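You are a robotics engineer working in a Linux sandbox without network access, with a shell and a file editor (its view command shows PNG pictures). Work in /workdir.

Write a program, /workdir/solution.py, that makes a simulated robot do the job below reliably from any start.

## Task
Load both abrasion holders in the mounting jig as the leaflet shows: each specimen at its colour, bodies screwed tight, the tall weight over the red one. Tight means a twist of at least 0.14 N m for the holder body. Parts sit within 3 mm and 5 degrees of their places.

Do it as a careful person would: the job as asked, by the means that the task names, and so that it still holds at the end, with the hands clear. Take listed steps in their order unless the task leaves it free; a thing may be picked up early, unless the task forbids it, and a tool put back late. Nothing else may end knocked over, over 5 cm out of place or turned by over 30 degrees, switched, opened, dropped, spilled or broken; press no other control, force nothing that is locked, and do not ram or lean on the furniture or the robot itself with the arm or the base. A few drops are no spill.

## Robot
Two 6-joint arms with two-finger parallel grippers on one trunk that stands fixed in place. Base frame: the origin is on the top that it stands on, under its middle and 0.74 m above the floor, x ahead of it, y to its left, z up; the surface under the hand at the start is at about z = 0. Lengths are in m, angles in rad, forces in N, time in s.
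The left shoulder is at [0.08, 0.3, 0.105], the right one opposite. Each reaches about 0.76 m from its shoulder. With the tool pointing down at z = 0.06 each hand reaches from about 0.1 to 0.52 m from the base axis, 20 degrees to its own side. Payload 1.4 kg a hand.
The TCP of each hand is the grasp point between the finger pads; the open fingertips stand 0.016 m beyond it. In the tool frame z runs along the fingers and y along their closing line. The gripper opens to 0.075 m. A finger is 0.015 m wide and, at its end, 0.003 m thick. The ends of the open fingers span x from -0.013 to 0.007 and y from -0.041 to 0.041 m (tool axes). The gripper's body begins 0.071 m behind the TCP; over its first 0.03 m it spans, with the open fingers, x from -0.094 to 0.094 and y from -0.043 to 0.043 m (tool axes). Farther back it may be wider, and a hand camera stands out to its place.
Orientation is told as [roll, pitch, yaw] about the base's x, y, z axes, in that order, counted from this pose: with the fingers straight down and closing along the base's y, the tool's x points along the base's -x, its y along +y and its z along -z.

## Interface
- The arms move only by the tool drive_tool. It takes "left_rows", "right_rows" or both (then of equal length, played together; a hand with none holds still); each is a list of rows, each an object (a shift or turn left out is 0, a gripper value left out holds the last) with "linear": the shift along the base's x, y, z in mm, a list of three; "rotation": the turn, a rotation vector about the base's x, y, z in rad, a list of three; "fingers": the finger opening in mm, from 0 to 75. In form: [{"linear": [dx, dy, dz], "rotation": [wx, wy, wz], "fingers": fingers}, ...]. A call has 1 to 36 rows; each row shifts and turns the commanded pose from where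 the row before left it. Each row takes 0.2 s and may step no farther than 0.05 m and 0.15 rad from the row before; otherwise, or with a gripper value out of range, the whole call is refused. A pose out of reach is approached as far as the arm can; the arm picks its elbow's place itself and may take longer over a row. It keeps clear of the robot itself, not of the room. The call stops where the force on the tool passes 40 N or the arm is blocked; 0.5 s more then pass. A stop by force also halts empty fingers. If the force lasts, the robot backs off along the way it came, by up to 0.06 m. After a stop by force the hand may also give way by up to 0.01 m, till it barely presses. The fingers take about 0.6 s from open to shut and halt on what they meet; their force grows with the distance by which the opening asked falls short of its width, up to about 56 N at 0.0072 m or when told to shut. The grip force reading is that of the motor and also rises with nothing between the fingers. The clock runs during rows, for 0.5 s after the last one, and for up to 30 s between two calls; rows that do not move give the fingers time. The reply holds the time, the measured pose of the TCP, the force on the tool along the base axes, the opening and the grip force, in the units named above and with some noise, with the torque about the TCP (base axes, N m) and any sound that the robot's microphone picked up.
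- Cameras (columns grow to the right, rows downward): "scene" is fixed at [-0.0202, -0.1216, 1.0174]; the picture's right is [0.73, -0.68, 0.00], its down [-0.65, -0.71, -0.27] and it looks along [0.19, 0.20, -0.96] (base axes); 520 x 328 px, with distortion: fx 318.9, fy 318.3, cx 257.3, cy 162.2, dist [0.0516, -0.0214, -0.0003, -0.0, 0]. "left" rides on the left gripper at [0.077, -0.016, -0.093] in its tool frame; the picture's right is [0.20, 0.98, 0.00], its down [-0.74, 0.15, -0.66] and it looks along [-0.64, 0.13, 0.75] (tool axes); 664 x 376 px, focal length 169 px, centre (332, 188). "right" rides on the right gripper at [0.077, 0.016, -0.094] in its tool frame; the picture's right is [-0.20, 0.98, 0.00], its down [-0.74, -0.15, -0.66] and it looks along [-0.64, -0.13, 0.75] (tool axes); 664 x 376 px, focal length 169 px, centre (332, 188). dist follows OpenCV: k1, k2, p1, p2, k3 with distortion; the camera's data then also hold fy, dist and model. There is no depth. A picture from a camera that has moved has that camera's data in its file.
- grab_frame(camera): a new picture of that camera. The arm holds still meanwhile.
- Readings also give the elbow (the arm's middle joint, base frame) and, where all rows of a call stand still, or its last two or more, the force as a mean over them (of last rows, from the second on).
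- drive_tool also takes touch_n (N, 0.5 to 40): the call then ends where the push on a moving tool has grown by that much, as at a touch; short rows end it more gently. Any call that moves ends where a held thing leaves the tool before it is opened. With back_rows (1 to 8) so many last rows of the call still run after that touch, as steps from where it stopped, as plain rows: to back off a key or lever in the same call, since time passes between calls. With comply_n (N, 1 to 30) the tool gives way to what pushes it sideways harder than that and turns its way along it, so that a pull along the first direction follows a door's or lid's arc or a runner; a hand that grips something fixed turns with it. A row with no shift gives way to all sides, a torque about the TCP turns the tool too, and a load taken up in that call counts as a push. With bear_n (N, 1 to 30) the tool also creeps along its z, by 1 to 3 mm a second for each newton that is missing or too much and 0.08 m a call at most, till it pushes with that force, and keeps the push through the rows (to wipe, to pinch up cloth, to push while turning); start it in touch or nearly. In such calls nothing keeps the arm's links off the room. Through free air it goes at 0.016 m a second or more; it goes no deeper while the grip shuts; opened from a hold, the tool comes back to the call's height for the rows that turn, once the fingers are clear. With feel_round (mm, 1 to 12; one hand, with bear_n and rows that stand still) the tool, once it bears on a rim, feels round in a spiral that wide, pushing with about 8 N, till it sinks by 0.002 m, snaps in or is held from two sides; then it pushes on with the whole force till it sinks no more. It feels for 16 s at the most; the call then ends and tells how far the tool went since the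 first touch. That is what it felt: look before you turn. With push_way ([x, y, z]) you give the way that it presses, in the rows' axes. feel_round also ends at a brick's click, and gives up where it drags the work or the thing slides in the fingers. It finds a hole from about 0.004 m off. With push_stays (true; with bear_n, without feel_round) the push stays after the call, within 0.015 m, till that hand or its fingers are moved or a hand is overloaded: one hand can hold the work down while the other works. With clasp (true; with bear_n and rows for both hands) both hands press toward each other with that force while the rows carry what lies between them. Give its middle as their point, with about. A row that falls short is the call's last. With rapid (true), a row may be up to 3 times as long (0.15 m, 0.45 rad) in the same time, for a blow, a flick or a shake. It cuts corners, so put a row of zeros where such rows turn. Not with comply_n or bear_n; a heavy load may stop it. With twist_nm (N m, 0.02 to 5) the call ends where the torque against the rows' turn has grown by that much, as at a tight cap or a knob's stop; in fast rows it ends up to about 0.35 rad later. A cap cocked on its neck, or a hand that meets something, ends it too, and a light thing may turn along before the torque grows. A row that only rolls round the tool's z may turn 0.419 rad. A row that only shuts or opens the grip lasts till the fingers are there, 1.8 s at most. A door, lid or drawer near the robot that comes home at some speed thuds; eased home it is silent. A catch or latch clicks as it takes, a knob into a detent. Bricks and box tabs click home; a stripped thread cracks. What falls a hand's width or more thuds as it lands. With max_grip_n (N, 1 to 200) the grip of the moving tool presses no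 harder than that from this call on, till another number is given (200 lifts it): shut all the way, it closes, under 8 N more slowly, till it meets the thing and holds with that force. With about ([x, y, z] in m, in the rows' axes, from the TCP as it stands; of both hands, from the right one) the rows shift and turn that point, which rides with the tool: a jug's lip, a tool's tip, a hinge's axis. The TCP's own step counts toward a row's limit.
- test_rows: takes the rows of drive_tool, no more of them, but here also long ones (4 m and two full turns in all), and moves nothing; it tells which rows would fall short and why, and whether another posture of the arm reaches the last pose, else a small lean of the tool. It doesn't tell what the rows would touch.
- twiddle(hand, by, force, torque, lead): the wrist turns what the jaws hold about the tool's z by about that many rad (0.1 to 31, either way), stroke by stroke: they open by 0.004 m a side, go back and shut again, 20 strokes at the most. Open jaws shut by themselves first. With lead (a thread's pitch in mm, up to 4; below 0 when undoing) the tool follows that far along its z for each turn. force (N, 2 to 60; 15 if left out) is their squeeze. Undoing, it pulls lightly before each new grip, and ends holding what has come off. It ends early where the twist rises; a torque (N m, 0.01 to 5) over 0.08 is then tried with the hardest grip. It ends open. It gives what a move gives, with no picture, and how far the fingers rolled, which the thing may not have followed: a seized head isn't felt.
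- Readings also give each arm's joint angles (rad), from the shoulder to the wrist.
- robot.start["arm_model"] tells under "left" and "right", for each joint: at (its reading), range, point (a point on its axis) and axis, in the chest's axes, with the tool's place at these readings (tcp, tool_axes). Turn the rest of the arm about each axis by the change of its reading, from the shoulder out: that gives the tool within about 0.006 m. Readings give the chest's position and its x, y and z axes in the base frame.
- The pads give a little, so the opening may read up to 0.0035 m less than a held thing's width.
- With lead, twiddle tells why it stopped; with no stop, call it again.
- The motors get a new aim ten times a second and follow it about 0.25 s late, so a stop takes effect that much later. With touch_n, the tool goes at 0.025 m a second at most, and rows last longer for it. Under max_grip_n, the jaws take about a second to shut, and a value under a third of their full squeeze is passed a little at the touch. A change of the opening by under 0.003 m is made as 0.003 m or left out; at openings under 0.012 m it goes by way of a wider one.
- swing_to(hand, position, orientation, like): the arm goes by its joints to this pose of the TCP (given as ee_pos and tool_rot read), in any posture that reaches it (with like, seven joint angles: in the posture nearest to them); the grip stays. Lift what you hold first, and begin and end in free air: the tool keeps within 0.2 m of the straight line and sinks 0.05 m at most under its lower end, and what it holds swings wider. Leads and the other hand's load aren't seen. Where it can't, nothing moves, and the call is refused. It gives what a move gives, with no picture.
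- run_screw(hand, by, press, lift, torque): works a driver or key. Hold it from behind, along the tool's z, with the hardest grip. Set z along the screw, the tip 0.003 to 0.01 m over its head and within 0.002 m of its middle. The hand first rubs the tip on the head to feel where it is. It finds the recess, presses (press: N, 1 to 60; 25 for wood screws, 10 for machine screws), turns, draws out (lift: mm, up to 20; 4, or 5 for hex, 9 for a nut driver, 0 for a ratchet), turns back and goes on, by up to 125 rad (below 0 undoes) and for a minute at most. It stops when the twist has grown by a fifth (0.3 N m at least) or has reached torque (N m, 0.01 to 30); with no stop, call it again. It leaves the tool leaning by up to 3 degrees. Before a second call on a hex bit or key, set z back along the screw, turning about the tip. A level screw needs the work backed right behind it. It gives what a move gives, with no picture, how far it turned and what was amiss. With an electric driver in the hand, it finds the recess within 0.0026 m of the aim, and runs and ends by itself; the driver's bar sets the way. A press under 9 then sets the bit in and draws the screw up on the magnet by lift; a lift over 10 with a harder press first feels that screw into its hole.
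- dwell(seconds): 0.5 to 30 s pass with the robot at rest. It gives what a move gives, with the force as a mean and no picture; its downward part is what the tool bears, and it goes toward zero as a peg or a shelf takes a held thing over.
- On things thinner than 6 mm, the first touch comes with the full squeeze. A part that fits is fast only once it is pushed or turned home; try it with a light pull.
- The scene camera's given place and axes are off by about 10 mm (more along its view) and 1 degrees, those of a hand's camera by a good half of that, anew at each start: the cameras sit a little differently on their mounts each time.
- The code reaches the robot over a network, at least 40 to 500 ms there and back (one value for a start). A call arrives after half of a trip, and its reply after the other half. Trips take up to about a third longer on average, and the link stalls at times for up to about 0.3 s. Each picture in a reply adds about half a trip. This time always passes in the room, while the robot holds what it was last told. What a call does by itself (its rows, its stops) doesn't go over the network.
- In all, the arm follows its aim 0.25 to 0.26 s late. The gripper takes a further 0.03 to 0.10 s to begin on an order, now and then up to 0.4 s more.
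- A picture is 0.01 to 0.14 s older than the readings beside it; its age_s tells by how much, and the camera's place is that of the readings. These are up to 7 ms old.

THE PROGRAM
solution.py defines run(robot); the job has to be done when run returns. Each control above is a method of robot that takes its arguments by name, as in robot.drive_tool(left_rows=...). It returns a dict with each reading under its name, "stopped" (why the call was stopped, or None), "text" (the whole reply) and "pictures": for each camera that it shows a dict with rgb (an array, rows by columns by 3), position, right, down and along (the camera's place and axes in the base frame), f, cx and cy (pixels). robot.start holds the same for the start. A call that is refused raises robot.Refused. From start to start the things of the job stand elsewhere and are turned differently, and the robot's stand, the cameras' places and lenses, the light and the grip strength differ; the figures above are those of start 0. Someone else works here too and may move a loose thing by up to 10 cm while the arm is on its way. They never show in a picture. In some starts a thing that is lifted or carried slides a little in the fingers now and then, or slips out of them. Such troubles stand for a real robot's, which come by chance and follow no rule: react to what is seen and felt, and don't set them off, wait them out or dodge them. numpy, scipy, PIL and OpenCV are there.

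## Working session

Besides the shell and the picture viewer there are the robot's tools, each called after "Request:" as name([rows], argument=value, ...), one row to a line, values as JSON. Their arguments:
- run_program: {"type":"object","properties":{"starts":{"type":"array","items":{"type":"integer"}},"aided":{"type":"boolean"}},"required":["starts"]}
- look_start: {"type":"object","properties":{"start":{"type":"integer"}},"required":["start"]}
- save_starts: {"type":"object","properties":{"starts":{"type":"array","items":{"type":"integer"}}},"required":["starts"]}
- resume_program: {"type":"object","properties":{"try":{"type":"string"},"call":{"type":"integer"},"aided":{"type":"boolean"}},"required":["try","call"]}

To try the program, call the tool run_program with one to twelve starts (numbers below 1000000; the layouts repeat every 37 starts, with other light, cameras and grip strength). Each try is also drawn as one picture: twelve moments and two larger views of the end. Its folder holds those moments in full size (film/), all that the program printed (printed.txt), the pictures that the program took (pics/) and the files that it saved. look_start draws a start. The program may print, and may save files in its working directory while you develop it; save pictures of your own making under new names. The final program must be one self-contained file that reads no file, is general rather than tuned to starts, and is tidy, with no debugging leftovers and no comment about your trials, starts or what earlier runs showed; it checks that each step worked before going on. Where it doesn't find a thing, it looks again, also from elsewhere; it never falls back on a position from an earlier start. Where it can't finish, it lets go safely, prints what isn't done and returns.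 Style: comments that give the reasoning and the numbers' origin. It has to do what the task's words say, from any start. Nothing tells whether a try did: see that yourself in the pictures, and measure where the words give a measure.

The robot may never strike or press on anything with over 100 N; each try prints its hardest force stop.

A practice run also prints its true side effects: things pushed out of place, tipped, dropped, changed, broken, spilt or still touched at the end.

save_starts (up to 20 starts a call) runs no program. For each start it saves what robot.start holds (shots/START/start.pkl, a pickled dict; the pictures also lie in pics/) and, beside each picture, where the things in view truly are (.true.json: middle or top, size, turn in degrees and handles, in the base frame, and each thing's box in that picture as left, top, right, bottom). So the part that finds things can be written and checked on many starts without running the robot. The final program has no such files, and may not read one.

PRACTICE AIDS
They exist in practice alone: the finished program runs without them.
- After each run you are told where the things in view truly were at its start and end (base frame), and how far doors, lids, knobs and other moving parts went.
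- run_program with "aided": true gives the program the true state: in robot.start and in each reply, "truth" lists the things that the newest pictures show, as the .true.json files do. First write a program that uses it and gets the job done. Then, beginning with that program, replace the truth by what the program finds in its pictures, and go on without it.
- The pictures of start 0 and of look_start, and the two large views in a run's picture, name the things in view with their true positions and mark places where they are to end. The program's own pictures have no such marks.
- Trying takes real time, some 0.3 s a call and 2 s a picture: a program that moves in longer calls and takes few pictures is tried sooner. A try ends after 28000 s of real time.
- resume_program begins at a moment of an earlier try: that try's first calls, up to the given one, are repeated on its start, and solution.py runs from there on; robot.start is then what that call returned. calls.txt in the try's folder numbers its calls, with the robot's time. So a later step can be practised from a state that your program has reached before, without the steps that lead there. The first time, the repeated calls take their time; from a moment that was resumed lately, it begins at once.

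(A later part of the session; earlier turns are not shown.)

```bash
cd /workdir && cat src/d_scene.py
```

```text
from c_vision import *  # dev


# ---------------------------------------------------------------------------- the scene

VERBOSE = False  # dev
LOOSE = ("ring", "ring", "insert", "insert", "body", "body", "low weight", "tall weight")
# Where the two coloured patches lie on the jig (labels) and the board (specimens), and their area.
PATCHES = {"jig": (np.array([[-75, -44, 12], [35, -44, 12]]) * MM, 355e-6),
           "board": (np.array([[-60, -30, 22], [0, -30, 22]]) * MM, 1130e-6)}
# The share of a shape's edges that usually matches in a right fit; wrong fits reach half of it.
USUAL = {"jig": 0.6, "board": 0.52, "specimen": 0.6, "foam": 0.6, "ring": 0.4, "insert": 0.48,
         "body": 0.5, "spindle": 0.27, "low weight": 0.62, "tall weight": 0.62}


def lying(spread, yaw=0.0):
    """The uncertainty of a thing that lies flat on its parent."""
    return [spread, spread, 0, 0, 0, yaw]


class Scene:
    """All things of the job, and the ways to find them in pictures."""

    def __init__(self, belief, arms):
        self.belief, self.arms = belief, arms
        self.jig, self.board, self.leaflet = (Thing(kind, belief) for kind in ("jig", "board", "leaflet"))
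        self.specimens, self.foams, self.spindles = (
            [Thing(kind, belief) for _ in range(2)] for kind in ("specimen", "foam", "spindle"))
        self.loose = [Thing(kind, belief) for kind in LOOSE]
        self.probe = Thing("ring", belief)
        self.colours = {}       # for the jig and the board: which colour lies first along x
        self.bare = np.zeros((0, 3))    # places that have been seen to be bare table

    def things(self):
        every = (self.jig, self.board, self.leaflet, *self.specimens, *self.foams, *self.spindles, *self.loose)
        return [thing for thing in every if thing.parent]

    def gaps(self, points):
        """How far the points are from the nearest thing that isn't in a hand."""
        frames = {thing: thing.frame() for thing in self.things() if thing.parent not in self.arms}
        return np.min([thing.shape.distance((points - f.p) @ f.R) for thing, f in frames.items()], 0)

    def doubts(self, view, thing):
        """What may have changed unnoticed, ever more of it: entries of the belief, and by how much."""
        hexagonal = thing.kind == "ring"
        if thing is self.jig:                   # it is screwed down, so the arm has flexed
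            return [(view.arm.drift, 4 * view.arm.DRIFT)]
        if thing is self.board:                 # pushed, or moved by someone
            return [(thing.entries, lying(0.005, 0.05)), (thing.entries, lying(0.06, 0.25))]
        if thing.parent in self.arms:           # slid or swung between the pads
            if self.gaps(thing.frame().p[None]).min() < 0.012:
                return []       # the rim of its seat, just under it, would pass for it
            # A lean toward the camera looks much like a shift, so it is the last thing assumed.
            return [(thing.entries, [0.003, 0.0003, 0.003, 0, 0.01, 0.15 * hexagonal]),
                    (thing.entries, [0.008, 0.0005, 0.008, 0.01, 0.2, 0.15 * hexagonal])]
        if thing.parent is self.belief:
            return [(thing.entries, lying(0.008, 0.25 * hexagonal))]
        if thing.kind == "spindle":             # it leans by up to 4 degrees in its sleeve
            return [(thing.entries, [0.001, 0.001, 0, 0.04, 0.04, 0])]
        return [(thing.entries, lying(0.002, 0.05 * hexagonal))]

    def locate(self, view, thing):
        """Fit a thing to a picture; tell whether it was seen, or None if too little of it is in view.

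        The belief is only loosened where that explains the picture clearly better.
        """
        enough = 90 if thing in (self.jig, self.board) else 25
        fit, before = view.fit(thing, self.things()), self.belief.copy()
        if fit.points < enough:
            return None
        rating, chosen = fit.quality / USUAL[thing.kind] * (fit.shift < 6), before
        if VERBOSE: print("      fit", thing.kind, "%.2f %d %.1f" % (rating, fit.points, fit.shift))  # dev
        clearly = 0.3 if thing.parent in self.arms else 0.15
        for level, (entries, sigma) in enumerate(self.doubts(view, thing)):
            # What a spindle mirrors passes for a thinner spindle, so a fit that will do is kept.
            if rating < (0.62 if level or thing.kind == "spindle" else 1.1):
                self.belief.loosen(entries, sigma)
                wide = view.fit(thing, self.things())
                if wide.quality / USUAL[thing.kind] > max(rating + clearly, 0.75) and wide.points >= enough:
                    fit, rating, chosen = wide, wide.quality / USUAL[thing.kind], self.belief.copy()
                    print("      WIDE", level, thing.kind, "%.2f %d %.1f" % (rating, fit.points, fit.shift))  # dev
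                self.belief.restore(before)
        if rating > 0.62:
            self.belief.restore(chosen)
            view.accept(fit)
        return bool(rating > 0.62)

    def share(self, view, colour, place, radius):
        """The share of a level patch that has that colour, or None if it is mostly hidden."""
        points = np.vstack([ring_of(radius * k, 0, 12) for k in (0.5, 1)]) + place
        points = points[view.visible(points, [t for t in self.things() if np.linalg.norm((t.frame().p - place)[:2]) > 0.01])]
        return sample(view.mask(colour), view.pixels(points)[None]).mean() if len(points) >= 16 else None

    def forget_gone(self, view):
        """Forget the parts near the camera in whose place the bare table shows; tell whether any."""
        gone = []
        for part in self.loose:
            if part.parent is self.belief and np.linalg.norm(part.frame().p - view.camera().p) < 0.35:
                odd = self.share(view, "odd", part.frame().p + 0.004 * UP, 0.018)
                if odd is not None and odd < 0.25 and not self.locate(view, part):
                    gone.append(part)
        for part in gone:
            part.forget()
        return gone

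    def recall(self, view):
        """Place an earlier picture's camera anew, by the jig and the board where it shows them."""
        self.belief.reset(view.arm.drift, view.arm.DRIFT)
        return [self.locate(view, thing) for thing in (self.jig, self.board) if thing.parent]

    def find_plate(self, plate, views):
        """Find the jig or the board by its blue and red patch; return the picture that shows it."""
        marks, area = PATCHES[plate.kind]
        pairs = []
        for view in views:
            blues, reds = ([s for s in view.spots(c) if 0.15 < s[2] / area < 2.5] for c in ("blue", "red"))
            pairs += [(view, blue, red) for blue in blues for red in reds
                      if 0.65 < np.linalg.norm(blue[1] - red[1]) / np.linalg.norm(marks[1] - marks[0]) < 1.4]
        pairs.sort(key=lambda pair: np.linalg.norm(pair[1][1] + pair[2][1] - 2 * pair[0].camera().p))
        known, before = plate.parent, self.belief.copy()
        for view, blue, red in pairs[:12]:
            for colours, spots in ((("blue", "red"), (blue, red)), (("red", "blue"), (red, blue))):
                self.belief.reset(view.arm.drift, view.arm.DRIFT)
                if not known:
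                    way = spots[1][1] - spots[0][1]
                    R = about_z(np.arctan2(way[1], way[0]))
                    plate.put(self.belief, (spots[0][1] - R @ marks[0]) * [1, 1, 0], R, lying(0.1, 0.3))
                for mark, spot in zip(marks, spots):
                    view.pin(plate, mark, spot[0])
                self.belief.loosen(plate.entries, lying(0 if known else 0.002, 0 if known else 0.02))
                if self.locate(view, plate):
                    self.colours[plate] = colours
                    return view
                self.belief.restore(before)
        plate.parent = known
        return None

    def stock_board(self):
        """The discs lie on 20 mm high pedestals in a 60 mm grid; the spindles stand in sleeves."""
        for i in range(2):
            self.specimens[i].put(self.board, [0.06 * i - 0.06, -0.03, 0.02], np.eye(3), lying(0.001))
            self.foams[i].put(self.board, [0.06 * i - 0.06, 0.03, 0.02], np.eye(3), lying(0.001))
            self.specimens[i].colour, self.foams[i].colour = self.colours[self.board][i], "yellow"
            self.spindles[i].put(self.board, [0.062, 0.06 * i - 0.03, 0.01], np.eye(3), [4e-4, 4e-4, 0, 0.01, 0.01, 0])
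        for part in (*self.specimens, *self.foams, *self.spindles):
            part.rack = self.board, part.p

    def find_leaflet(self, views):
        """Find the leaflet's stand behind the jig: its face hides the table, and green lies round it."""
        along = np.linspace(-0.2, 0.2, 9)
        face = [(x, -0.0965 + z * 0.364, z) for x in along for z in (0.008, 0.03)]
        face += [(x, -0.0965 + z * 0.364, z) for x in (-0.2, 0.2) for z in (0.06, 0.1, 0.15)]
        around = [(x, y, 0) for x in along for y in (-0.105, -0.125)]
        around += [(x, y, 0) for x in (-0.22, -0.24, 0.22, 0.24) for y in (-0.095, -0.085)]
        points = np.array(face + around)
        sign = np.r_[-np.ones(len(face)), np.ones(len(around))]
        jig = self.jig.frame()
        best = np.array([0, 0.3, 0])
        for span, count in (((0.3, 0.16, 0.36), (25, 17, 9)), ((0.025, 0.02, 0.09), (9, 9, 9))):
            poses = best + np.stack(np.meshgrid(*(np.linspace(-s, s, n) for s, n in zip(span, count))), -1).reshape(-1, 3)
            at = (points @ np.swapaxes(about_z(poses[:, 2]), 1, 2) + poses[:, None] * [1, 1, 0]) @ jig.R.T + jig.p
            total, seen = 0, 0
            for view in views:
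                pixels = view.pixels(at)
                total = total + sample((2 * view.mask("table") - 1) * view.free(), pixels)
                seen = seen + sample(view.free(), pixels)
            score = (total / (seen + 1) * sign).mean(1)
            best = poses[score.argmax()]
        self.leaflet.put(self.belief, jig.p + jig.R @ (best * [1, 1, 0]), jig.R @ about_z(best[2]), [0] * 6)
        return score.max()

    def odd_places(self, views):
        """Places of about a part's size that differ from the table in all pictures that show them."""
        cell = 0.004
        grid = np.stack(np.meshgrid(np.arange(-0.08, 0.76, cell), np.arange(-0.76, 0.76, cell), 0.008, indexing="ij"), -1)[:, :, 0]
        total, weight, plain = (np.zeros(grid.shape[:2], np.float32) for _ in range(3))
        for view in views:
            camera = view.camera()
            distance = np.linalg.norm(grid - camera.p, axis=2)
            seen = distance < 0.62
            seen[seen] = view.visible(grid[seen], self.things())
            sharpness = seen * camera.p[2] / distance ** 3
            total += sharpness * sample(view.mask("odd"), view.pixels(grid))
            weight += sharpness
        # The mast's foot, the arms' base plates and the leaflet's rim are no parts.
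        weight *= (np.hypot(grid[..., 0], grid[..., 1]) > 0.075) & (grid[..., 0] > 0)
        for arm in self.arms:
            weight *= (np.abs(grid - arm.footing().p)[..., :2] > [0.045, 0.11]).any(2)
        room = np.ones(grid.shape[:2])
        for thing in (self.leaflet, self.jig, self.board):
            if thing.parent:
                frame = thing.frame()
                room = np.minimum(room, thing.shape.distance((grid * [1, 1, 0.5] - frame.p) @ frame.R) - 0.006 * (thing is self.leaflet))
        weight *= room > 0.006
        known = (weight > 0).astype(np.float32)
        odd = total / (weight + 1e-6) * known

        def share(inner, outer):
            radius = np.hypot(*np.mgrid[-16:17, -16:17]) * cell
            kernel = ((radius >= inner) & (radius < outer)).astype(np.float32)
            count = cv2.filter2D(known, -1, kernel, borderType=cv2.BORDER_CONSTANT)
            return cv2.filter2D(odd, -1, kernel, borderType=cv2.BORDER_CONSTANT) / (count + 0.15 * kernel.sum())

        inside, outside = share(0, 0.024), share(0.034, 0.06)
        bare = (cv2.erode(known, np.ones((17, 17))) > 0) & (share(0, 0.045) < 0.08)
        self.bare = np.unique(np.vstack([self.bare, grid[::10, ::10][bare[::10, ::10]] * [1, 1, 0]]), axis=0)
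        score = cv2.GaussianBlur(inside - 0.6 * outside, (0, 0), 1)
        peaks = (score == cv2.dilate(score, np.ones((9, 9)))) & (score > 0.2) & (outside < 0.5) & (room > 0.012)
        return (grid[peaks] * [1, 1, 0])[np.argsort(-score[peaks])][:24]

    def rate(self, kind, p, R, sigma, views, least=1):
        """How well a part of that kind near that pose explains the pictures (1 is usual), and its frame."""
        probe, before = self.probe, self.belief.copy()
        probe.kind, probe.shape = kind, SHAPES[kind]
        probe.put(self.belief, p, R, sigma)
        showing = [v for v in views if v.visible(ring_of(0.025, 0.02, 8) + p, self.things()).sum() >= 6]
        qualities = []
        for view in sorted(showing, key=lambda view: np.linalg.norm(view.camera().p - p))[:3]:
            if view.posture is not view.arm.posture:
                self.belief.reset(view.arm.drift, view.arm.DRIFT)
            fit = view.fit(probe, self.things())
            qualities.append(fit.quality / USUAL[kind] * min(1, fit.points / 45))
            if qualities[-1] > 0.5:
                view.accept(fit)
            elif max(qualities) < 0.3:
                break
        frame = probe.frame()
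        self.belief.restore(before)
        return sum(qualities) / max(len(qualities), least), frame

    def find_parts(self, views):
        """Look for the missing parts that no hand has had yet; each place goes to the kind that fits best."""
        wanted = [part for part in self.loose if not part.parent and not part.rack]
        finds, kinds = [], dict.fromkeys(part.kind for part in wanted)
        for place in self.odd_places(views) if kinds else ():
            rated = {kind: self.rate(kind, place, np.eye(3), lying(0.009, 0.4 * (kind == "ring")), views) for kind in kinds}
            kind = max(rated, key=lambda k: rated[k][0])
            finds.append((rated[kind][0], kind, rated[kind][1]))
        for rating, kind, frame in sorted(finds, key=lambda find: -find[0]):
            missing = [part for part in wanted if part.kind == kind and not part.parent]
            apart = all(np.linalg.norm(part.frame().p - frame.p) > 0.035 for part in self.loose if part.parent)
            if rating > 0.5: print("   find", kind, round(rating, 2), frame.p.round(3), bool(missing and apart))  # dev
            if rating > 0.65 and missing and apart:
                missing[0].put(self.belief, frame.p, frame.R, lying(0.004, 0.25 if kind == "ring" else 0))

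    def landing(self, places):
        """These places, raised onto whatever is there."""
        heights = np.arange(0, 0.05, 0.001)
        columns = places[:, None] * [1, 1, 0] + np.outer(heights, UP)
        filled = self.gaps(columns.reshape(-1, 3)).reshape(len(places), -1) < 0.0005
        return np.c_[places[:, :2], (filled * heights).max(1)]

    def find_fallen(self, part, views, seats, detour, enough):
        """Look for a part that has slipped out, level or leaning: where it stood, in these seats and along its way."""
        rack = part.rack[0].frame()
        seats = [rack.p + rack.R @ part.rack[1], *seats]
        ends = np.array([seats[0], part.last_place]) * [1, 1, 0]
        grid = np.mgrid[0:0.75:0.03, -0.75:0.75:0.03, 0:1].reshape(3, -1).T
        grid = grid[np.linalg.norm(grid[:, None] - ends, axis=2).sum(1) < np.linalg.norm(ends[1] - ends[0]) + detour]
        others = np.array([thing.frame().p for thing in self.things() if thing.kind not in (*PATCHES, "leaflet")])
        wiped, finds = [view.without(self.things()) for view in views], []

        def rate(p, R, sigma, pictures):
            return self.rate(part.kind, p, R, sigma, [v for v in pictures if np.linalg.norm(v.camera().p - p) < 0.4], 2)

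        for i, place in enumerate([*seats, *self.landing(np.vstack([grid, self.odd_places(views)]))]):
            spread, pictures = (0.003, views) if i < len(seats) else (0.011, wiped)
            for lean, rise in ((0, 0), (0.25, 0.005)):
                sigma = np.array([spread, spread, 0.001 + rise, lean, lean, 0.4 * (part.kind == "ring")])
                rating, (p, R, _) = rate(place + rise * UP, np.eye(3), sigma, pictures)
                # Out of its seats, it neither floats nor is one of the parts that are known.
                rests = -0.003 < (p - self.landing(p[None]))[0, 2] < 0.003 + 3 * rise
                if rating > 0.33 and R[2, 2] > 0.75 and (i < len(seats) or rests and np.hypot(*(others - p).T[:2]).min() > 0.015):
                    # Wiping has taken some of its own edges too, so the whole pictures judge the pose.
                    sigma = np.minimum(sigma, [0.002, 0.002, 0.002, 0.06, 0.06, 0.1])
                    rating, (p, R, _) = rate(p, R, sigma, views)
                    if part.colour:
                        shares = [self.share(view, part.colour, p + 0.005 * UP, 0.008) for view in views]
                        rating *= np.mean([share for share in shares if share is not None] or 0) > 0.4
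                    finds.append((rating - 0.3 * lean, p, R, sigma))
        finds.sort(key=lambda find: -find[0])  # dev
        for k, f in enumerate(finds[:40]):  # dev
            if f[0] > 0.5 and all(np.linalg.norm(f[1] - g[1]) > 0.01 for g in finds[:k]): print("   fallen", part.kind, round(f[0], 2), f[1], round(np.degrees(np.arccos(f[2][2, 2]))))  # dev
        rating, *pose = max(finds, key=lambda find: find[0], default=[0])
        if rating > enough:
            part.put(self.belief, *pose)
```

```bash
cd /workdir && cat src/e_arm.py src/f_plan.py
```

```text
from d_scene import *  # dev


# ---------------------------------------------------------------------------- moving an arm

class Trouble(Exception):
    """A step didn't go as planned."""


class Lost(Trouble):
    """A part isn't seen from anywhere, so trying again is of no use."""


class Arm(ArmModel):
    """Drives one arm in joint space, making up for the friction of its soft joints.

    A joint comes to rest short of its aim by a band (friction, against the way it last moved)
    plus a droop (gravity). Both are learnt from the readings and added to the next aim.
    """

    # From ramps of the aim against the readings: half the width of each joint's dead band, and
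    # how far from the wanted place a joint may stick after it has broken loose.
    BAND = np.array([5, 13, 10, 7, 7, 9]) * 1e-3
    SLIP = np.array([2, 5, 3.5, 2, 1.7, 2.5]) * 1e-3
    STIFFNESS = np.array([80, 80, 80, 10, 10, 10.0])     # N m per rad

    def __init__(self, robot, name, belief):
        super().__init__(name, robot.start, belief)
        self.robot, self.reply = robot, robot.start
        self.aim = self.posture.q.copy()
        self.droop, self.band = np.zeros(6), self.BAND.copy()
        self.held, self.parked = None, False

    def note(self, q):
        """Take in new joint readings: the gears' play is taken up within about 3 mrad."""
        moved = q - self.posture.q
        self.belief.fade(self.drift, np.exp(-np.abs(moved) / 0.2 - np.abs(moved).max()), self.DRIFT)
        self.posture = self.posture._replace(q=q, side=(self.posture.side + moved / 0.003).clip(-1, 1))

    def call(self, control, **arguments):
        try:
            self.reply = getattr(self.robot, control)(**arguments)
        except self.robot.Refused as refusal:
            raise Trouble(f"the robot refused {control}: {refusal}") from None
        # The tool's pose is read more steadily than the joints, so these are reckoned from it.
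        rough = np.array(self.reply[self.name + "_joint angles"])[self.chain.moving]
        self.note(self.chain.inverse(*self.read_pose(self.reply), rough)[0])
        self.posture = self.posture._replace(opening=self.reply[self.name + "_gripper_width"])
        return self.reply

    def look(self):
        picture = self.robot.grab_frame(camera=self.name)["pictures"][self.name]
        R = camera_axes(picture) @ self.mount[1].T
        self.note(self.chain.inverse(picture["position"] - R @ self.mount[0], R, self.posture.q)[0])
        return View(picture, self.posture)

    def steps(self, aims):
        """The tool's shifts and turns from the present aim through these."""
        p, R, _, _ = self.chain.forward(np.vstack([self.aim, aims]))
        return zip(np.diff(p, axis=0), turn_of(R[1:] @ np.swapaxes(R[:-1], 1, 2)))

    def drive(self, aims, rest=2, fingers=None, **options):
        """Send the joints' aims, one a row, and let the arm settle for so many rows."""
        aims = np.clip(aims, self.chain.limits[:, 0] + 0.005, self.chain.limits[:, 1] - 0.005)
        rows = []
        for shift, w in self.steps(aims):
            parts = int(max(np.linalg.norm(shift) / 0.049, np.linalg.norm(w) / 0.149)) + 1     # a row's limits
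            rows += [{"linear": (shift / MM / parts).tolist(), "rotation": (w / parts).tolist()} for _ in range(parts)]
        rows += [{"linear": [0, 0, 0]} for _ in range(rest)]
        if fingers is not None:
            rows[0]["fingers"] = float(np.clip(fingers / MM, 0, 75))
        self.aim = aims[-1].copy()
        for first in range(0, len(rows), 36):
            reply = self.call("drive_tool", **{self.name + "_rows": rows[first:first + 36]}, **options)
            short = [key for key in reply if "out of reach" in key]
            if reply["stopped"] or short:
                # The robot has dropped the rest of the rows and now aims at about where it is.
                self.aim = self.posture.q.copy()
                raise Trouble(f"the {self.name} arm was stopped: {reply['stopped'] or reply[short[0]]}")

    def synchronise(self):
        """Rows are steps from the robot's last aim; an absolute move in free air tells that aim."""
        p, R, _, _ = self.chain.forward(self.posture.q)
        self.aim = self.posture.q.copy()
        angles = Rotation.from_matrix(R @ FINGERS_DOWN).as_euler("xyz")
        self.call("swing_to", hand=self.name, position=p.tolist(), orientation=angles.tolist())

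    def lead(self, q):
        """By how much the aim has to lead the joints to carry the load, friction aside."""
        load = self.chain.torques(q, self.posture.payload) - self.chain.torques(q)
        return self.droop - load / self.STIFFNESS

    def move(self, path, pace=1.0, rest=2, free=True, **options):
        """Go through the postures of a path. Only in free air can the lags be learnt."""
        start, aims = self.posture.q, []
        lag, way = self.aim - start - self.lead(start), np.zeros(6)
        for goal in path:
            p, R, _, _ = self.chain.forward(np.linspace(start, goal, 9))
            size = max(np.linalg.norm(np.diff(p, axis=0), axis=1).max() / 0.03,
                       np.linalg.norm(turn_of(R[1:] @ np.swapaxes(R[:-1], 1, 2)), axis=1).max() / 0.11)
            way = np.sign(goal - start) * (np.abs(goal - start) > 4e-4)
            lag = np.where(way, self.band * way, lag)
            steps = np.linspace(start, goal, int(8 * size / pace) + 2)[1:]
            aims += list(steps + self.lead(steps) + lag)
            start = goal
        before = self.posture.q
        self.drive(aims, rest, **options)
        if free:
            miss = (start - self.posture.q) * np.abs(way)
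            if np.abs(start - before).max() > 0.06:     # another posture: mostly the droop is new
                self.droop += 0.5 * miss
                self.band += 0.1 * miss * way
            else:
                stuck = np.abs(self.posture.q - before) < 0.3 * np.abs(start - before)
                miss = np.where(stuck, way * np.maximum(np.abs(miss), 0.003), miss)
                self.droop += 0.35 * miss
                self.band += 0.35 * miss * way
            self.band = self.band.clip(0.3 * self.BAND, 2.2 * self.BAND)

    def solve(self, p, R, seed=None):
        """The postures for these true poses of the tool."""
        q, room = self.reach(p, R, seed)
        if room.min() < 0:
            raise Trouble(f"the {self.name} arm can't reach there")
        return q

    def line(self, p, R):
        """Postures along the straight line from the tool's true pose to this one."""
        tool = self.frame()
        share = np.linspace(0, 1, int(np.linalg.norm(p - tool.p) / 0.02) + 2)[1:, None]
        return self.solve(tool.p + share * (p - tool.p), turn(share * turn_of(R @ tool.R.T)) @ tool.R, self.posture.q)

    def dip(self, q, depth):
        """The posture in which the shoulder alone has lowered the tool by that much."""
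        p, _, points, axes = self.chain.forward(q)
        return q + np.eye(6)[1] * depth / -np.cross(axes[1], p - points[1])[2]

    def press(self, depth, more):
        """Lower the tool by the shoulder alone: by that depth, or by the angle more if that is more."""
        q = self.posture.q
        step = self.dip(q, depth) - q
        self.move([q + np.eye(6)[1] * max(step[1], more)], pace=0.15, rest=3, free=False)

    def sidesteps(self, point, shifts):
        """The postures in which base and wrist shift that point sideways while the shoulder presses on."""
        _, _, points, axes = self.truly(self.posture)
        J = (np.cross(axes, point - points) * np.array([1, 0, 0, 1, 0, 0])[:, None])[:, :2]
        return self.posture.q + shifts[:, :2] @ np.linalg.pinv(J)

    def settle(self, p, R, point, within, gap=0.0):
        """Bring the tool to a pose, or to where a dip by gap will take it there.

        The tolerances (sideways, height, lean, yaw) hold at the given point. As every joint that
        breaks loose adds an error of its own, only the most promising set of joints is moved.
        Returns whether the tool stood within the tolerances already.
        """
        sets = np.array([[(k >> j) & 1 for j in range(6)] for k in range(1, 64)], bool)
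        droop, band = self.droop.copy(), self.band.copy()
        for attempt in range(10):
            goal = self.solve(p, R, self.posture.q)
            _, _, points, axes = self.truly(self.posture._replace(q=goal))
            M = np.vstack([np.cross(axes, point - points).T, axes.T])
            if gap:
                # The shoulder's arc is exact, so a miss along it costs nothing but height.
                M[[0, 1, 3, 4, 5]] -= np.outer(M[[0, 1, 3, 4, 5], 1], M[2] / M[2, 1])
            M /= np.array(within)[[0, 0, 1, 2, 2, 3], None]
            miss = M @ (self.dip(goal, -gap) - self.posture.q)
            worst = max(np.hypot(*miss[:2]), abs(miss[2]), np.hypot(*miss[3:5]), abs(miss[5]))
            print("      settle", self.name, np.round(miss * np.array(within)[[0, 0, 1, 2, 2, 3]] * 1000, 1))  # dev
            if worst < (1 if attempt < 6 else 1.5):
                return attempt == 0
            A = M * sets[:, None]
            steps = np.linalg.solve(np.swapaxes(A, 1, 2) @ A + 1e-3 * np.eye(6), (miss @ A)[..., None])[..., 0]
            cost = ((steps @ M.T - miss) ** 2).sum(1) + 0.5 * ((A * self.SLIP) ** 2).sum((1, 2))
            self.move([self.posture.q + steps[cost.argmin()]], rest=3)
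            # A hand that is held back by something must not learn to push ever harder.
            self.droop = self.droop.clip(droop - self.BAND, droop + self.BAND)
        self.droop, self.band = droop, band
        self.relax()
        if worst > 3:
            raise Trouble(f"the {self.name} hand doesn't get to where it should be")
        return False

    def relax(self):
        """Take the push off whatever the tool touches, without moving it."""
        if np.any(self.aim != self.posture.q):      # a stop has done so already
            self.drive([self.posture.q + self.lead(self.posture.q)], rest=1)

    def fingers(self, opening, force=200):
        self.drive([self.aim], rest=3, fingers=opening, max_grip_n=force)

    def balls(self, q, opening, load=None):
        """Middles and radii of balls that cover hand, arm and load in these postures."""
        p, R, points, _ = self.truly(self.posture._replace(q=q))
        # The fingers widen toward the tool's -x: from 13 mm at their ends to 100 mm at their roots.
        hand = [(x, side * (opening / MM + thick) / 2, z, thick / 2) for side in (1, -1)
                for z, thick, far, n in ((14.6, 2.8, -9, 4), (8, 4, -14, 4), (0, 5.5, -22, 5), (-10, 7.4, -33, 5),
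                                         (-22, 12, -48, 5), (-34, 14, -62, 5), (-48, 22, -78, 5), (-64, 26, -98, 6))
                for x in np.linspace(6.5 - thick / 2, far + thick / 2, n)]
        hand += [(x, y, -90, 21) for x in (-73, -40, -7) for y in (-42, -14, 14, 42)]
        hand += [(-86, y, -76, 12) for y in range(-40, 41, 16)]
        hand += [(-44, 0, -130, 42), (-44, 0, -170, 48), (40, 0, -108, 22), (*(self.mount[0] / MM + [5, 0, -8]), 24)]
        hand = np.array(hand) * MM
        if load is not None:
            hand = np.vstack([hand, np.c_[load, np.zeros(len(load))]])
        links = [points[..., a, :] + share * (points[..., a + 1, :] - points[..., a, :])
                 for a in (1, 2) for share in (0.2, 0.4, 0.6, 0.8, 1.0)]
        middles = np.concatenate([hand[:, :3] @ np.swapaxes(R, -1, -2) + p[..., None, :], np.stack(links, -2)], -2)
        return middles, np.r_[hand[:, 3], np.full(len(links), 0.048)]
from e_arm import *  # dev


# ---------------------------------------------------------------------------- planning

# How each kind is held: the opening that is read then, the opening on the way in and out, the
# height of the fingertips over its underside (all mm), the squeeze (N), its mass (kg), and how
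# far it is lifted straight up (mm).
Hold = namedtuple("Hold", "width wide narrow tips force mass lift")
HOLDS = {
    "ring": Hold(46, 64, 56, 10, 200, 0.05, 30),            # by its collar, or else its hexagon
    "specimen": Hold(36.5, 50, 46, -3, 2, 0, 25),           # by its rim, which stands free; gently
    "foam": Hold(34.5, 50, 46, -2.5, 2, 0, 25),
    "insert": Hold(13.6, 32, 24, 8.5, 200, 0.05, 30),       # by its stem
    "body": Hold(22.8, 42, 36, 31, 200, 0.1, 35),           # by its neck
    "spindle": Hold(16.5, 32, 28, 39, 200, 0.05, 35),       # by its collar
    "low weight": Hold(53.6, 72, 68, 5, 200, 0.33, 35),
    "tall weight": Hold(53.6, 72, 68, 9, 200, 0.52, 40),
    "pinch": Hold(36, 50, 46, 5, 5, 0, 25),                 # a fallen disc: the fingers scrape the ground
    "skirt": Hold(54.3, 70, 70, 4, 40, 0, 25),              # the body again, for turning it
    "tamp": Hold(0, 0, 0, 0, 20, 0, 25),                    # shut fingers, for pressing a disc flat
}
TILTS = np.arange(-5, 7) * 0.12     # positive where the fingers point outward and the camera sinks
PARKED = 0.9    # the bearing of an arm while the other one works: outward, clear of it
# Radius and height of the mast's pole, collar and flange, and of an arm's foot, as the cameras
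# show them. The robot itself refuses poses within about MARGIN of them.
MAST, FOOT, MARGIN = ((0.025, 9), (0.04, 0.11), (0.053, 0.055)), (0.055, 0.15), 0.018


def grip_for(kind, tilt, yaw=0.0):
    """The pose in the tool of a level part that is taken with the fingers leaning by tilt."""
    R = (turn([0, -tilt, 0]) @ FINGERS_DOWN).T @ about_z(yaw)
    # The part's axis runs through the middle of the fingers' ends, which are 12 mm wide and
    # 16 mm beyond the TCP; tilted, it keeps toward their lower corner, where they reach deepest.
    return np.array([0.002 * np.sin(tilt), 0, 0.016]) - R @ UP * (HOLDS[kind].tips + 3 * abs(np.sin(tilt))) * MM, R


def grips_for(kind, tilts=TILTS):
    """The grips to choose from. In a ring's first ones its flats face the pads."""
    yaws = np.radians([30, 0, 15, 45] if kind == "ring" else [0])
    return tuple(np.array(column) for column in zip(*(grip_for(kind, tilt, yaw) for yaw in yaws for tilt in tilts)))


def spins(kind):
    """The turns about its axis that leave a part as it is."""
    return about_z(np.linspace(0, 2 * np.pi, 6 if kind == "ring" else 24, endpoint=False))


def tool_pose(grip, p, R):
    """Where the tool has to be for the part that it holds to have the pose (p, R)."""
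    tool = R @ np.swapaxes(grip[1], -1, -2)
    return p - apply(tool, grip[0]), tool


class Planner:
    """Chooses postures and paths that keep clear of the things, the mast and the other arm."""

    def __init__(self, scene, arms):
        self.scene, self.arms = scene, arms
        self.shunned = []       # postures in which the present step has failed

    def clearance(self, arm, q, opening, handled=(), load=None, margin=MARGIN):
        """The least distance of arm and load from all else; the fingers may meet what is handled."""
        middles, radii = arm.balls(q, opening, load)

        def post(place, radius, top):
            return np.maximum(np.linalg.norm((middles - place)[..., :2], axis=-1) - radius, middles[..., 2] - top) - radii - margin

        gaps = np.min([middles[..., 2] - radii] + [post(0, *size) for size in MAST], 0)
        for other in self.arms:
            # The large balls stand for the links, which start from the arm's own foot.
            gaps = np.minimum(gaps, np.where((other is arm) & (radii > 0.045), 1, post(other.chain.foot, *FOOT)))
            if other is not arm:
                theirs, sizes = other.balls(self.hub(other, PARKED), 0.075)
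                for middle, size in zip(theirs[sizes > 0.023], sizes[sizes > 0.023]):
                    gaps = np.minimum(gaps, np.linalg.norm(middles - middle, axis=-1) - radii - size - 0.012 - margin)
        for thing in self.scene.things():
            if thing.parent not in self.arms:
                frame = thing.frame()
                local = (middles - frame.p) @ frame.R
                beyond = np.maximum(thing.shape.corners.min(0) - local, local - thing.shape.corners.max(0))
                near = (beyond.max(-1) - radii < 0.04) & ((thing not in handled) | (radii > 0.0065))
                # The leaflet is found by its colour alone, to about 8 mm.
                doubt = 0.008 if thing is self.scene.leaflet else 0
                gap = thing.shape.distance(local[near]) - np.broadcast_to(radii, near.shape)[near] - doubt
                gaps[near] = np.minimum(gaps[near], gap)
        return gaps.min(-1)

    def stances(self, arm, kind, grips, p, R, rise, opening, handled, margin=MARGIN):
        """The cost of standing over a place, for each of the grips and each of the part's spins.

        The tool has to get straight down by rise to where it holds the part at the pose (p, R).
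        """
        at, tool = tool_pose((grips[0][:, None], grips[1][:, None]), p, R @ spins(kind))
        heights = np.array([0, 0.3, 0.65, 1])[:, None, None, None] * rise * UP
        q, room = arm.reach(at + heights, tool)
        room = room.min(0)
        able = room > 0.05
        cost = np.full(able.shape, np.inf)
        if able.any():
            q = q[:, able]
            gap = self.clearance(arm, q, opening, handled, margin=margin).min(0)
            lean = np.arccos(np.clip(-tool[..., 2, 2], -1, 1))[able]
            # Wanted: 15 mm of room, joints off their limits, an arm that isn't stretched (the
            # elbow's angle is 0 then), upright fingers and a wrist that is little rolled.
            cost[able] = np.where(gap > 0.002, 3 * (1 - gap / 0.015).clip(0) ** 2 + 2 * (1 - room[able] / 0.2).clip(0) ** 2
                                  + 2 * (0.8 - q[0, :, 2]).clip(0) + 2 * lean ** 2 + 0.2 * q[0, :, 5] ** 2, np.inf)
            for posture in self.shunned:
                cost[able] += 2 * (posture.arm is arm) * (np.abs(q - posture.q).max(-1).min(0) < 0.3)
        return cost

    def permitted(self, arm, path, ends=()):
        """Ask the robot if the arm may go along the path, and on through the ends with the other one parked."""
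        rows = {}
        for each in self.arms if len(ends) else [arm]:
            corners = np.vstack([each.aim, path if each is arm else [self.hub(each, PARKED)] * len(path)])
            aims = [*np.linspace(corners[:-1], corners[1:], 7, axis=1)[:, 1:].reshape(-1, 6)]
            aims += list(ends) if each is arm else aims[-1:] * len(ends)
            rows[each.name + "_rows"] = [{"linear": (shift / MM).tolist(), "rotation": w.tolist()} for shift, w in each.steps(aims)]
        try:
            return "fall short" not in arm.robot.test_rows(**rows)["text"]
        except arm.robot.Refused:
            return False

    def has_leeway(self, arm, p, R, leeway):
        """Whether the robot lets the tool come down to that pose, and be corrected by so much there."""
        return self.permitted(arm, [self.hub(arm, 0), arm.reach(p + 0.035 * UP, R)[0]],
                              arm.reach(p + ring_of(leeway, -leeway / 2, 6), R)[0])

    def hub(self, arm, bearing, radius=0.2, z=0.23, tilt=0.3):
        """A posture with the hand drawn in, well above all parts; bearing counts outward."""
        heading = about_z(bearing * np.sign(arm.chain.foot[1]))
        return arm.chain.inverse(arm.chain.foot + heading @ [radius, 0, z], heading @ turn([0, -tilt, 0]) @ FINGERS_DOWN)[0]

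    def viewpoints(self, arm, place):
        """Postures spread over the arm's reach, those first from which it sees the place best."""
        hubs = np.array([(bearing, *rest) for bearing in np.arange(-1.75, 1.6, 0.25)
                         for rest in ((0.17, 0.17, 0), (0.2, 0.23, 0.3), (0.29, 0.19, 0.4), (0.38, 0.18, 0.55))])
        q = np.array([self.hub(arm, *hub) for hub in hubs])
        q = q[(arm.chain.room(q) > 0.03) & (self.clearance(arm, q, 0.075) > 0.02)]
        p, R, _, _ = arm.chain.forward(q)
        local = apply(np.swapaxes(R @ arm.mount[1], 1, 2), place - p - R @ arm.mount[0])
        # The fingers leave the picture free from 42 degrees over its middle to about 10 under it.
        amiss = (np.abs(local[:, :2] / local[:, 2:].clip(0.01) - [0, -0.35]) - [1.2, 0.55]).clip(0, 2).sum(1)
        spread = []
        for posture in q[np.argsort(np.linalg.norm(local, axis=1) + 0.5 * amiss)]:
            if all(np.abs(posture - other).max() > 0.33 for other in spread):
                spread.append(posture)
        return spread

    def close_ups(self, arm, place):
        """Up to three postures with the fingertips at a place, turned at least 45 degrees from each other."""
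        grips, chosen = grips_for("tamp"), []
        cost = self.stances(arm, "tamp", grips, place, np.eye(3), 0, 0.075, [])
        while len(chosen) < 3 and cost.min() < 2:
            g, k = np.unravel_index(cost.argmin(), cost.shape)
            chosen.append(arm.solve(*tool_pose((grips[0][g], grips[1][g]), place, spins("tamp")[k])))
            cost[:, np.arange(k - 2, k + 3) % cost.shape[1]] = np.inf
        return chosen

    def route(self, arm, goal, opening, load=None):
        """A path in joint space: straight if that is clear, else raised or drawn in on the way."""
        def ways_out(q):
            hub = np.r_[q[0], self.hub(arm, 0)[1:5], q[5]]
            raised = [q - np.eye(6)[1] * angle for angle in (0, 0.1, 0.22, 0.4)]
            return np.array(raised + [r + share * (hub - r) for r in raised[::2] for share in (0.3, 0.6)] + [hub])

        def gaps(a, b):
            steps = int(np.abs(b - a)[..., :5].max() / 0.04) + 3
            return self.clearance(arm, np.linspace(a, b, min(steps, 30)), opening, load=load)

        start = arm.posture.q
        first, last = ways_out(start), ways_out(goal)
        leave, arrive = gaps(start, first), gaps(goal, last)
        # The ends may be as close as they are; between them the lag of the joints asks for 20 mm.
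        short = [(np.minimum(g[0], 0.02) - g.min(0)).clip(0) for g in (leave, arrive)]
        between = gaps(*np.broadcast_arrays(first[:, None], last[None])).min(0)
        length = (np.abs(first - start).max(1)[:, None] + np.abs(first[:, None] - last).max(2) + np.abs(last - goal).max(1))
        cost = 300 * (short[0][:, None] + short[1] + (0.02 - between).clip(0)) + length
        cost[between < min(0.004, leave[0, 0], arrive[0, 0]) - 1e-4] = np.inf
        for i, j in zip(*np.unravel_index(np.argsort(cost, axis=None)[:min(np.isfinite(cost).sum(), 30)], cost.shape)):
            path = [q for q, needed in ((first[i], i), (last[j], j), (goal, True)) if needed]
            if self.permitted(arm, path):
                return path
        raise Trouble(f"the {arm.name} arm has no free way there")
```

```bash
cd /workdir && sed -n 1,345p src/g_job.py
```

```text
from f_plan import *  # dev


# ---------------------------------------------------------------------------- looking about

# Bearing, radius, height and tilt of the first pictures. The hand stays drawn in, which is safe
# before anything is known, and the different openings show the camera where the fingers are.
SURVEY = ((1.1, 0.2, 0.23, 0.3), (0.45, 0.2, 0.23, 0.3), (-0.15, 0.2, 0.23, 0.3), (-0.65, 0.2, 0.23, 0.3),
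          (-1.1, 0.2, 0.23, 0.3), (-1.1, 0.17, 0.16, 0), (-0.35, 0.17, 0.16, 0), (0.5, 0.17, 0.16, 0))
SURVEY_OPENINGS = (75, 50, 25, 25, 50, 25, 25, 75)


class Lookout:
    """Moves the arms about, one at a time, and keeps the scene up to date."""

    def __init__(self, robot):
        self.belief = Belief()
        self.arms = [Arm(robot, name, self.belief) for name in ("left", "right")]
        self.scene = Scene(self.belief, self.arms)
        self.planner = Planner(self.scene, self.arms)

    def travel(self, arm, goal, opening=None):
        for other in self.arms:
            if other is not arm:
                self.park(other)
        load = arm.held.shape.corners[::3] @ arm.held.R.T + arm.held.p if arm.held else None
        path = self.planner.route(arm, goal, max(arm.posture.opening, opening or 0), load)
        arm.parked = False
        arm.move(path, rest=4, fingers=opening)

    def park(self, arm):
        if not arm.parked:
            arm.move(self.planner.route(arm, self.planner.hub(arm, PARKED), arm.posture.opening))
            arm.parked = True

    def lift(self, arm, rise):
        """Raise the hand straight up, or by the shoulder where the wrist's range doesn't allow that."""
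        tool = arm.frame()
        try:
            path = arm.line(tool.p + rise * UP, tool.R)
        except Trouble:
            path = [arm.dip(arm.posture.q, -rise)]
        arm.move(path, pace=0.5, rest=3)

    def look(self, arm, *things):
        """Take a picture, place the camera by jig and board, and tell which of the things it shows."""
        view = arm.look()
        for plate in (self.scene.jig, self.scene.board):
            if plate.parent:
                self.scene.locate(view, plate)
        return view, [self.scene.locate(view, thing) for thing in things]

    def wake(self, arm):
        """Lift the hand straight over the spindles that it may straddle, then draw it in."""
        p, R, _, _ = arm.chain.forward(arm.posture.q)
        away = p - arm.chain.foot
        bearing = np.arctan2(away[1], away[0])
        for tilt in (0.3, 0.45, 0.15, 0.6, 0):
            leaning = turn(about_z(bearing) @ [0, -tilt, 0]) @ R
            if arm.chain.room(arm.chain.inverse(np.r_[p[:2], 0.18], leaning, arm.posture.q)[0]) > 0.05:
                break
        arm.move(arm.line(np.r_[p[:2], 0.18], leaning))
        arm.synchronise()
        arm.move([self.planner.hub(arm, bearing * np.sign(arm.chain.foot[1])), self.planner.hub(arm, PARKED)])
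        arm.parked = True

    def sweep(self, arm, turned):
        views = []
        for (bearing, *rest), opening in zip(SURVEY, SURVEY_OPENINGS):
            arm.move([self.planner.hub(arm, bearing + turned, *rest)], rest=4, fingers=opening * MM)
            views.append(arm.look())
            for finger in views[-1].hand[:2]:
                fit = views[-1].fit(finger)
                if fit.quality > 0.4:       # right fits give 0.5 to 0.8
                    views[-1].accept(fit)
        arm.move([self.planner.hub(arm, PARKED)])
        return views

    def calibrate(self, views):
        """Learn an arm's errors from the jig, outward from the picture that shows it best."""
        first = self.scene.find_plate(self.scene.jig, views)
        for view in sorted(views, key=lambda view: np.abs(view.posture.q - first.posture.q).sum()) if first else ():
            self.scene.recall(view)
        return bool(first)

    def survey(self):
        scene, views, known = self.scene, {arm: [] for arm in self.arms}, {}
        for arm in self.arms:
            self.wake(arm)
        for turned in (0, 0.25, -0.2):
            for arm in self.arms:
                views[arm] += self.sweep(arm, turned)
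                known[arm] = known.get(arm) or self.calibrate(views[arm])
            sure = [view for arm in self.arms if known[arm] for view in views[arm]]
            if sure and scene.find_plate(scene.board, sure):
                break
        else:
            raise Trouble("the jig and the specimens' board aren't found")
        scene.stock_board()
        scene.find_leaflet(sure)
        # Now the hands may reach out. Close pictures of the jig tell how the stretched arms sag.
        for arm in self.arms:
            for count, q in enumerate(self.planner.viewpoints(arm, scene.jig.frame().p)[:6]):
                if count < 2 or not known[arm]:
                    self.travel(arm, q, 0.075)
                    views[arm].append(self.look(arm)[0] if known[arm] else arm.look())
                    known[arm] = known[arm] or self.calibrate(views[arm])
            if not known[arm]:
                raise Trouble(f"the {arm.name} camera doesn't find the jig")
        every = [view for arm in self.arms for view in views[arm]]
        for view in every:
            scene.recall(view)
        scene.find_leaflet(every)
        scene.find_parts(every)
        for arm in self.arms:
            self.belief.reset(arm.drift, arm.DRIFT)

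    def seek(self, part, seats=()):
        """Look for a missing part: first round the place where it was, then everywhere."""
        arms = sorted(self.arms, key=lambda arm: np.linalg.norm(part.last_place - arm.chain.foot))
        over = part.last_place + (part.shape.corners[:, 2].max() + 0.06) * UP      # clear of it, even on a ring
        stops, views = [self.planner.close_ups(arm, over) + self.planner.viewpoints(arm, part.last_place) for arm in arms], []
        # Right finds mostly rate over 0.9 and wrong ones under 0.65; what lies between has to wait.
        for first, last, detour, enough in ((0, 4, 0.12, 0.8), (4, 8, 0.25, 0.7), (8, None, 0.4, 0.6)):
            for arm, postures in zip(arms, stops):
                for q in postures[first:last]:
                    self.travel(arm, q, 0.075)
                    views.append(self.look(arm)[0])
                    self.scene.forget_gone(views[-1])
                self.scene.find_parts(views)
                if part.rack and not part.parent:
                    self.scene.find_fallen(part, views, seats, detour, enough)
                if part.parent:
                    return
        raise Lost(f"the {part.kind} isn't found")


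# ---------------------------------------------------------------------------- the job

# Where each kind belongs, in mm over the pocket's floor: the height of its underside when it is
# home, when it meets what guides it, and when it may be let go; and how well (mm) it is aimed.
Seat = namedtuple("Seat", "home rim release aim")
SEATS = {
    "ring": Seat(0, 5, 2.5, 0.7),
    "specimen": Seat(2, 16, 22.5, 0.5),
    "foam": Seat(4, 16, 22, 0.5),
    "insert": Seat(6.5, 16, 9.5, 0.5),
    "body": Seat(11.4, 16, 13, 0.5),
    "spindle": Seat(35, 56.4, 39, 0.6),
    "low weight": Seat(89, 130, 92, 0.8),
    "tall weight": Seat(89, 130, 92, 0.8),
}
POCKETS = np.array([[-55, 8, 12], [55, 8, 12]]) * MM
FINGERTIPS = np.array([[6.5, 0, 16], [-6, 0, 16]]) * MM     # the corners of their ends, in the tool
SIDES = ("left", "right")
DISCS = ("specimen", "foam")
SLENDER = ("spindle", "low weight", "tall weight")      # fitted by the spindle's thin shaft
STANDING = ("ring", "insert", "body", "low weight", "tall weight")     # can be set down on the table
# Where to aim (mm off the axis) after each miss; the holes are about 1 mm wider than the parts.
SECOND_AIMS = ((0, 0), (0, 0), (1.2, 0), (-1.2, 0), (0, 1.2), (0, -1.2))
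# The shoulder's pushes (rad) beyond its friction: the last one makes about 7 N at mid reach.
PUSHES = (0.006, 0.016, 0.028)
# The twist (N m, as read) that tells the thread's end. Friction reads as about 0.1, so this is
# well over the 0.14 that is asked for. The thread is two turns long.
TIGHT = 0.5


class Job(Lookout):
    """Builds the two holders, part by part."""

    def __init__(self, robot):
        super().__init__(robot)
        self.stacks = [[], []]      # what has been put at each of the jig's two stations
        self.turned = [0.0, 0.0]    # how far each body has been screwed on

    # ------------------------------------------------------------------------ places

    def guide(self, kind, station):
        """What a part of that kind goes into or over."""
        stack = self.stacks[station]
        return self.scene.jig if kind == "ring" else stack[{"spindle": 4, "low weight": 5, "tall weight": 5}.get(kind, 0)]

    def seat(self, kind, station, height):
        """The point at a height in mm on the axis of what guides that kind to its place."""
        jig, guide = self.scene.jig.frame(), self.guide(kind, station).frame()
        floor = jig.p + jig.R @ POCKETS[station]
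        if kind == "ring":
            return floor + height * MM * UP
        return guide.p + guide.R[:, 2] * (floor[2] + height * MM - guide.p[2])

    def height(self, part, station):
        """How high (mm) the part is over its station's floor."""
        return (part.frame().p - self.seat("ring", station, 0))[2] / MM

    def off_axis(self, part, station):
        """How far (mm) the part is from its station's axis."""
        return np.linalg.norm(part.frame().p - self.seat(part.kind, station, self.height(part, station))) / MM

    def lies_flat(self, part):
        """Whether it is a disc that has fallen lower than the pedestals, so that its rim isn't free."""
        return part.kind in DISCS and part.frame().p[2] < 0.017

    def in_hand(self, arm):
        tool, own = arm.frame(), arm.held.frame()
        return (own.p - tool.p) @ tool.R, tool.R.T @ own.R

    # ------------------------------------------------------------------------ choosing

    def delivery(self, arm, kind, grips, station):
        seat = SEATS[kind]
        low = seat.release - 2
        return self.planner.stances(arm, kind, grips, self.seat(kind, station, low), self.scene.jig.frame().R,
                                    (seat.rim + 18 - low) * MM, HOLDS[kind].narrow * MM, [self.scene.jig, *self.stacks[station]])

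    def free_spots(self, arm, kind, grips):
        """Places on the table where a part could be set down, with the stances there."""
        spots = self.scene.bare[np.linalg.norm(self.scene.bare - [0.4, 0, 0], axis=1) < 0.3]
        spots = spots[self.scene.gaps(spots + 0.005 * UP) > 0.055]
        hold = HOLDS[kind]
        costs = [self.planner.stances(arm, kind, grips, spot, np.eye(3), hold.lift * MM, hold.wide * MM, []) for spot in spots]
        return spots, np.reshape(costs, (len(spots), len(grips[0]), len(spins(kind))))

    def gripping(self, part, grip, spin, rise=0.0):
        """The tool's pose for taking the part. A slight lean is left for the pads to straighten."""
        frame = part.frame()
        R = (about_z(yaw_of(frame.R)) if frame.R[2, 2] > np.cos(0.1) else frame.R) @ spin
        return tool_pose(grip, frame.p + (frame.R - R) @ UP * HOLDS[part.kind].tips * MM + rise * UP, R)

    def choose(self, part, station):
        """The arm, grip and spin for taking the part, and where to set it down if no grip suits both ends."""
        kind, hold = part.kind, HOLDS[part.kind]
        grips = grips_for("pinch", TILTS[np.abs(TILTS) < 0.2]) if self.lies_flat(part) else grips_for(kind)
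        handled = [part, *(self.stacks[station] if self.off_axis(part, station) < 10 else ())]
        pose = self.gripping(part, (np.zeros(3), np.eye(3)), np.eye(3))
        take = np.array([self.planner.stances(arm, kind, grips, *pose, hold.lift * MM, hold.wide * MM, handled, 0)
                         for arm in self.arms])
        take[:, len(TILTS):] += 1.5     # a grip over a ring's corners turns it if it is a little low
        give = np.array([self.delivery(arm, kind, grips, station).min(1) for arm in self.arms])
        onward, leeway = give[None], np.full(take.shape, 0.008)
        for limit in (4, np.inf):
            if limit > 4 and kind in STANDING:
                (spots, left), (_, right) = (self.free_spots(arm, kind, grips) for arm in self.arms)
                there = np.stack([left, right], 1).min(3)
                onward = np.vstack([onward, there + (there + give).min((1, 2), keepdims=True) + 1.5])
            while (total := take + onward.min(0)[..., None]).min() < limit:
                a, g, k = best = np.unravel_index(total.argmin(), total.shape)
                arm, grip, way = self.arms[a], (grips[0][g], grips[1][g]), onward[:, a, g].argmin()
                if self.planner.has_leeway(arm, *self.gripping(part, grip, spins(kind)[k]), leeway[best]):
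                    print("  choose", kind, station, arm.name, total.min(), "take", take[best], "tilt", TILTS[g % len(TILTS)], g // len(TILTS), leeway[best], spots[way - 1] if way else None)  # dev
                    return arm, grip, spins(kind)[k], spots[way - 1] if way else None
                # Where it is tight at the robot's body, less leeway is the last resort.
                take[best] += 3 if leeway[best] > 0.002 else np.inf
                leeway[best] = 0.002
        raise Trouble(f"no arm can take the {kind} to its place")

    # ------------------------------------------------------------------------ taking and letting go

    def holds(self, arm, kind):
        return abs(arm.posture.opening / MM - HOLDS[kind].width) < 4.5

    def watch(self, arm, *others):
        """Make sure that the part is still held, and tell whether a new picture shows it."""
        if not self.holds(arm, arm.held.kind):
            raise Trouble(f"the {arm.held.kind} has slipped out of the fingers")
        return self.look(arm, arm.held, *others)[1][0]

    def pick(self, arm, part, grip, spin):
        hold, planned, flat = HOLDS[part.kind], part.frame().p, self.lies_flat(part)

        def pose(rise):
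            return self.gripping(part, grip, spin, rise)

        def confirm():
            view, (seen,) = self.look(arm, part)
            if part in self.scene.loose and seen is False:
                part.forget()
            gone = self.scene.forget_gone(view)
            if not part.parent or gone or np.linalg.norm(part.frame().p - planned) > 0.012:
                raise Trouble("things don't lie as they did")
            return seen

        # The first look is from over the tallest loose part, in case one has been moved here.
        hover = arm.solve(*pose(hold.lift * MM))
        self.travel(arm, arm.dip(hover, min(hold.tips + hold.lift - 70, 0) * MM), hold.wide * MM)
        sightings = [confirm()]
        for rise in (hold.lift * MM, 0.012):
            arm.move(arm.line(*pose(rise)), pace=0.5, rest=3)
            sightings.append(confirm())
        if not any(sightings):
            part.forget()
            raise Trouble(f"the {part.kind} isn't where it was")
        part.rack = part.parent, part.p
        arm.move(arm.line(*pose(0.002)), pace=0.4, rest=3)
        for _ in range(2):
            settled = arm.settle(*pose(0), part.frame().p + UP * hold.tips * MM, (0.0012, 0.0014, 0.03, 0.06))
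            confirm()
            if settled:
                break
        if flat:    # 4 mm more than the fingertips have to go, so that they rest on the ground
            arm.press(0.009, 0)
            arm.relax()
        arm.fingers(0, (HOLDS["pinch"] if flat else hold).force)
        print("   gripped", part.kind, arm.posture.opening, arm.reply[arm.name + "_finger_force"])  # dev
        if not self.holds(arm, part.kind):
            raise Trouble(f"the fingers didn't close on the {part.kind}")
        part.hand_over(arm, [0.001, 0.0003, 0.001, 0.008, 0.02, 0.04 * (part.kind == "ring")])
        # Closing has brought the gripped place to the middle between the fingers.
        part.p[1] -= (part.p + part.R @ UP * (hold.tips + 4) * MM)[1]
        arm.held, arm.posture = part, arm.posture._replace(payload=hold.mass)
        self.lift(arm, hold.lift * MM)
        self.watch(arm)

    def let_go(self, arm, opening, relax=True):
        arm.held, arm.posture = None, arm.posture._replace(payload=0.0)
        if relax:
            arm.relax()
        arm.fingers(opening)

    def set_down(self, arm, spot=None):
        """Stand the held part on the table: at that spot, or wherever it is easiest."""
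        part, hold = arm.held, HOLDS[arm.held.kind]
        spots, costs = self.free_spots(arm, part.kind, tuple(g[None] for g in self.in_hand(arm)))
        costs = costs[:, 0] + (0 if spot is None else 50 * np.linalg.norm(spots - spot, axis=1, keepdims=True))
        if not np.isfinite(costs).any():
            raise Trouble(f"there is no place to set the {part.kind} down")
        s, k = np.unravel_index(costs.argmin(), costs.shape)
        spot, R = spots[s], spins(part.kind)[k]
        self.travel(arm, arm.solve(*tool_pose(self.in_hand(arm), spot + hold.lift * MM * UP, R)))
        self.watch(arm)
        arm.move(arm.line(*tool_pose(self.in_hand(arm), spot + 0.007 * UP, R)), pace=0.4, rest=3)
        for push in PUSHES[:2]:
            arm.press(part.frame().p[2] + 0.002, push)
        frame = part.frame()
        self.let_go(arm, hold.wide * MM)
        part.put(self.belief, frame.p * [1, 1, 0], about_z(yaw_of(frame.R)), lying(0.002, 0.1 * (part.kind == "ring")))
        self.lift(arm, hold.lift * MM)

    def fetch(self, part, station):
        for _ in range(3):
            arm, grip, spin, spot = self.choose(part, station)
            self.pick(arm, part, grip, spin)
            if spot is None:
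                return
            self.set_down(arm, spot)
        raise Trouble(f"the {part.kind} can't be taken so that it fits")
```

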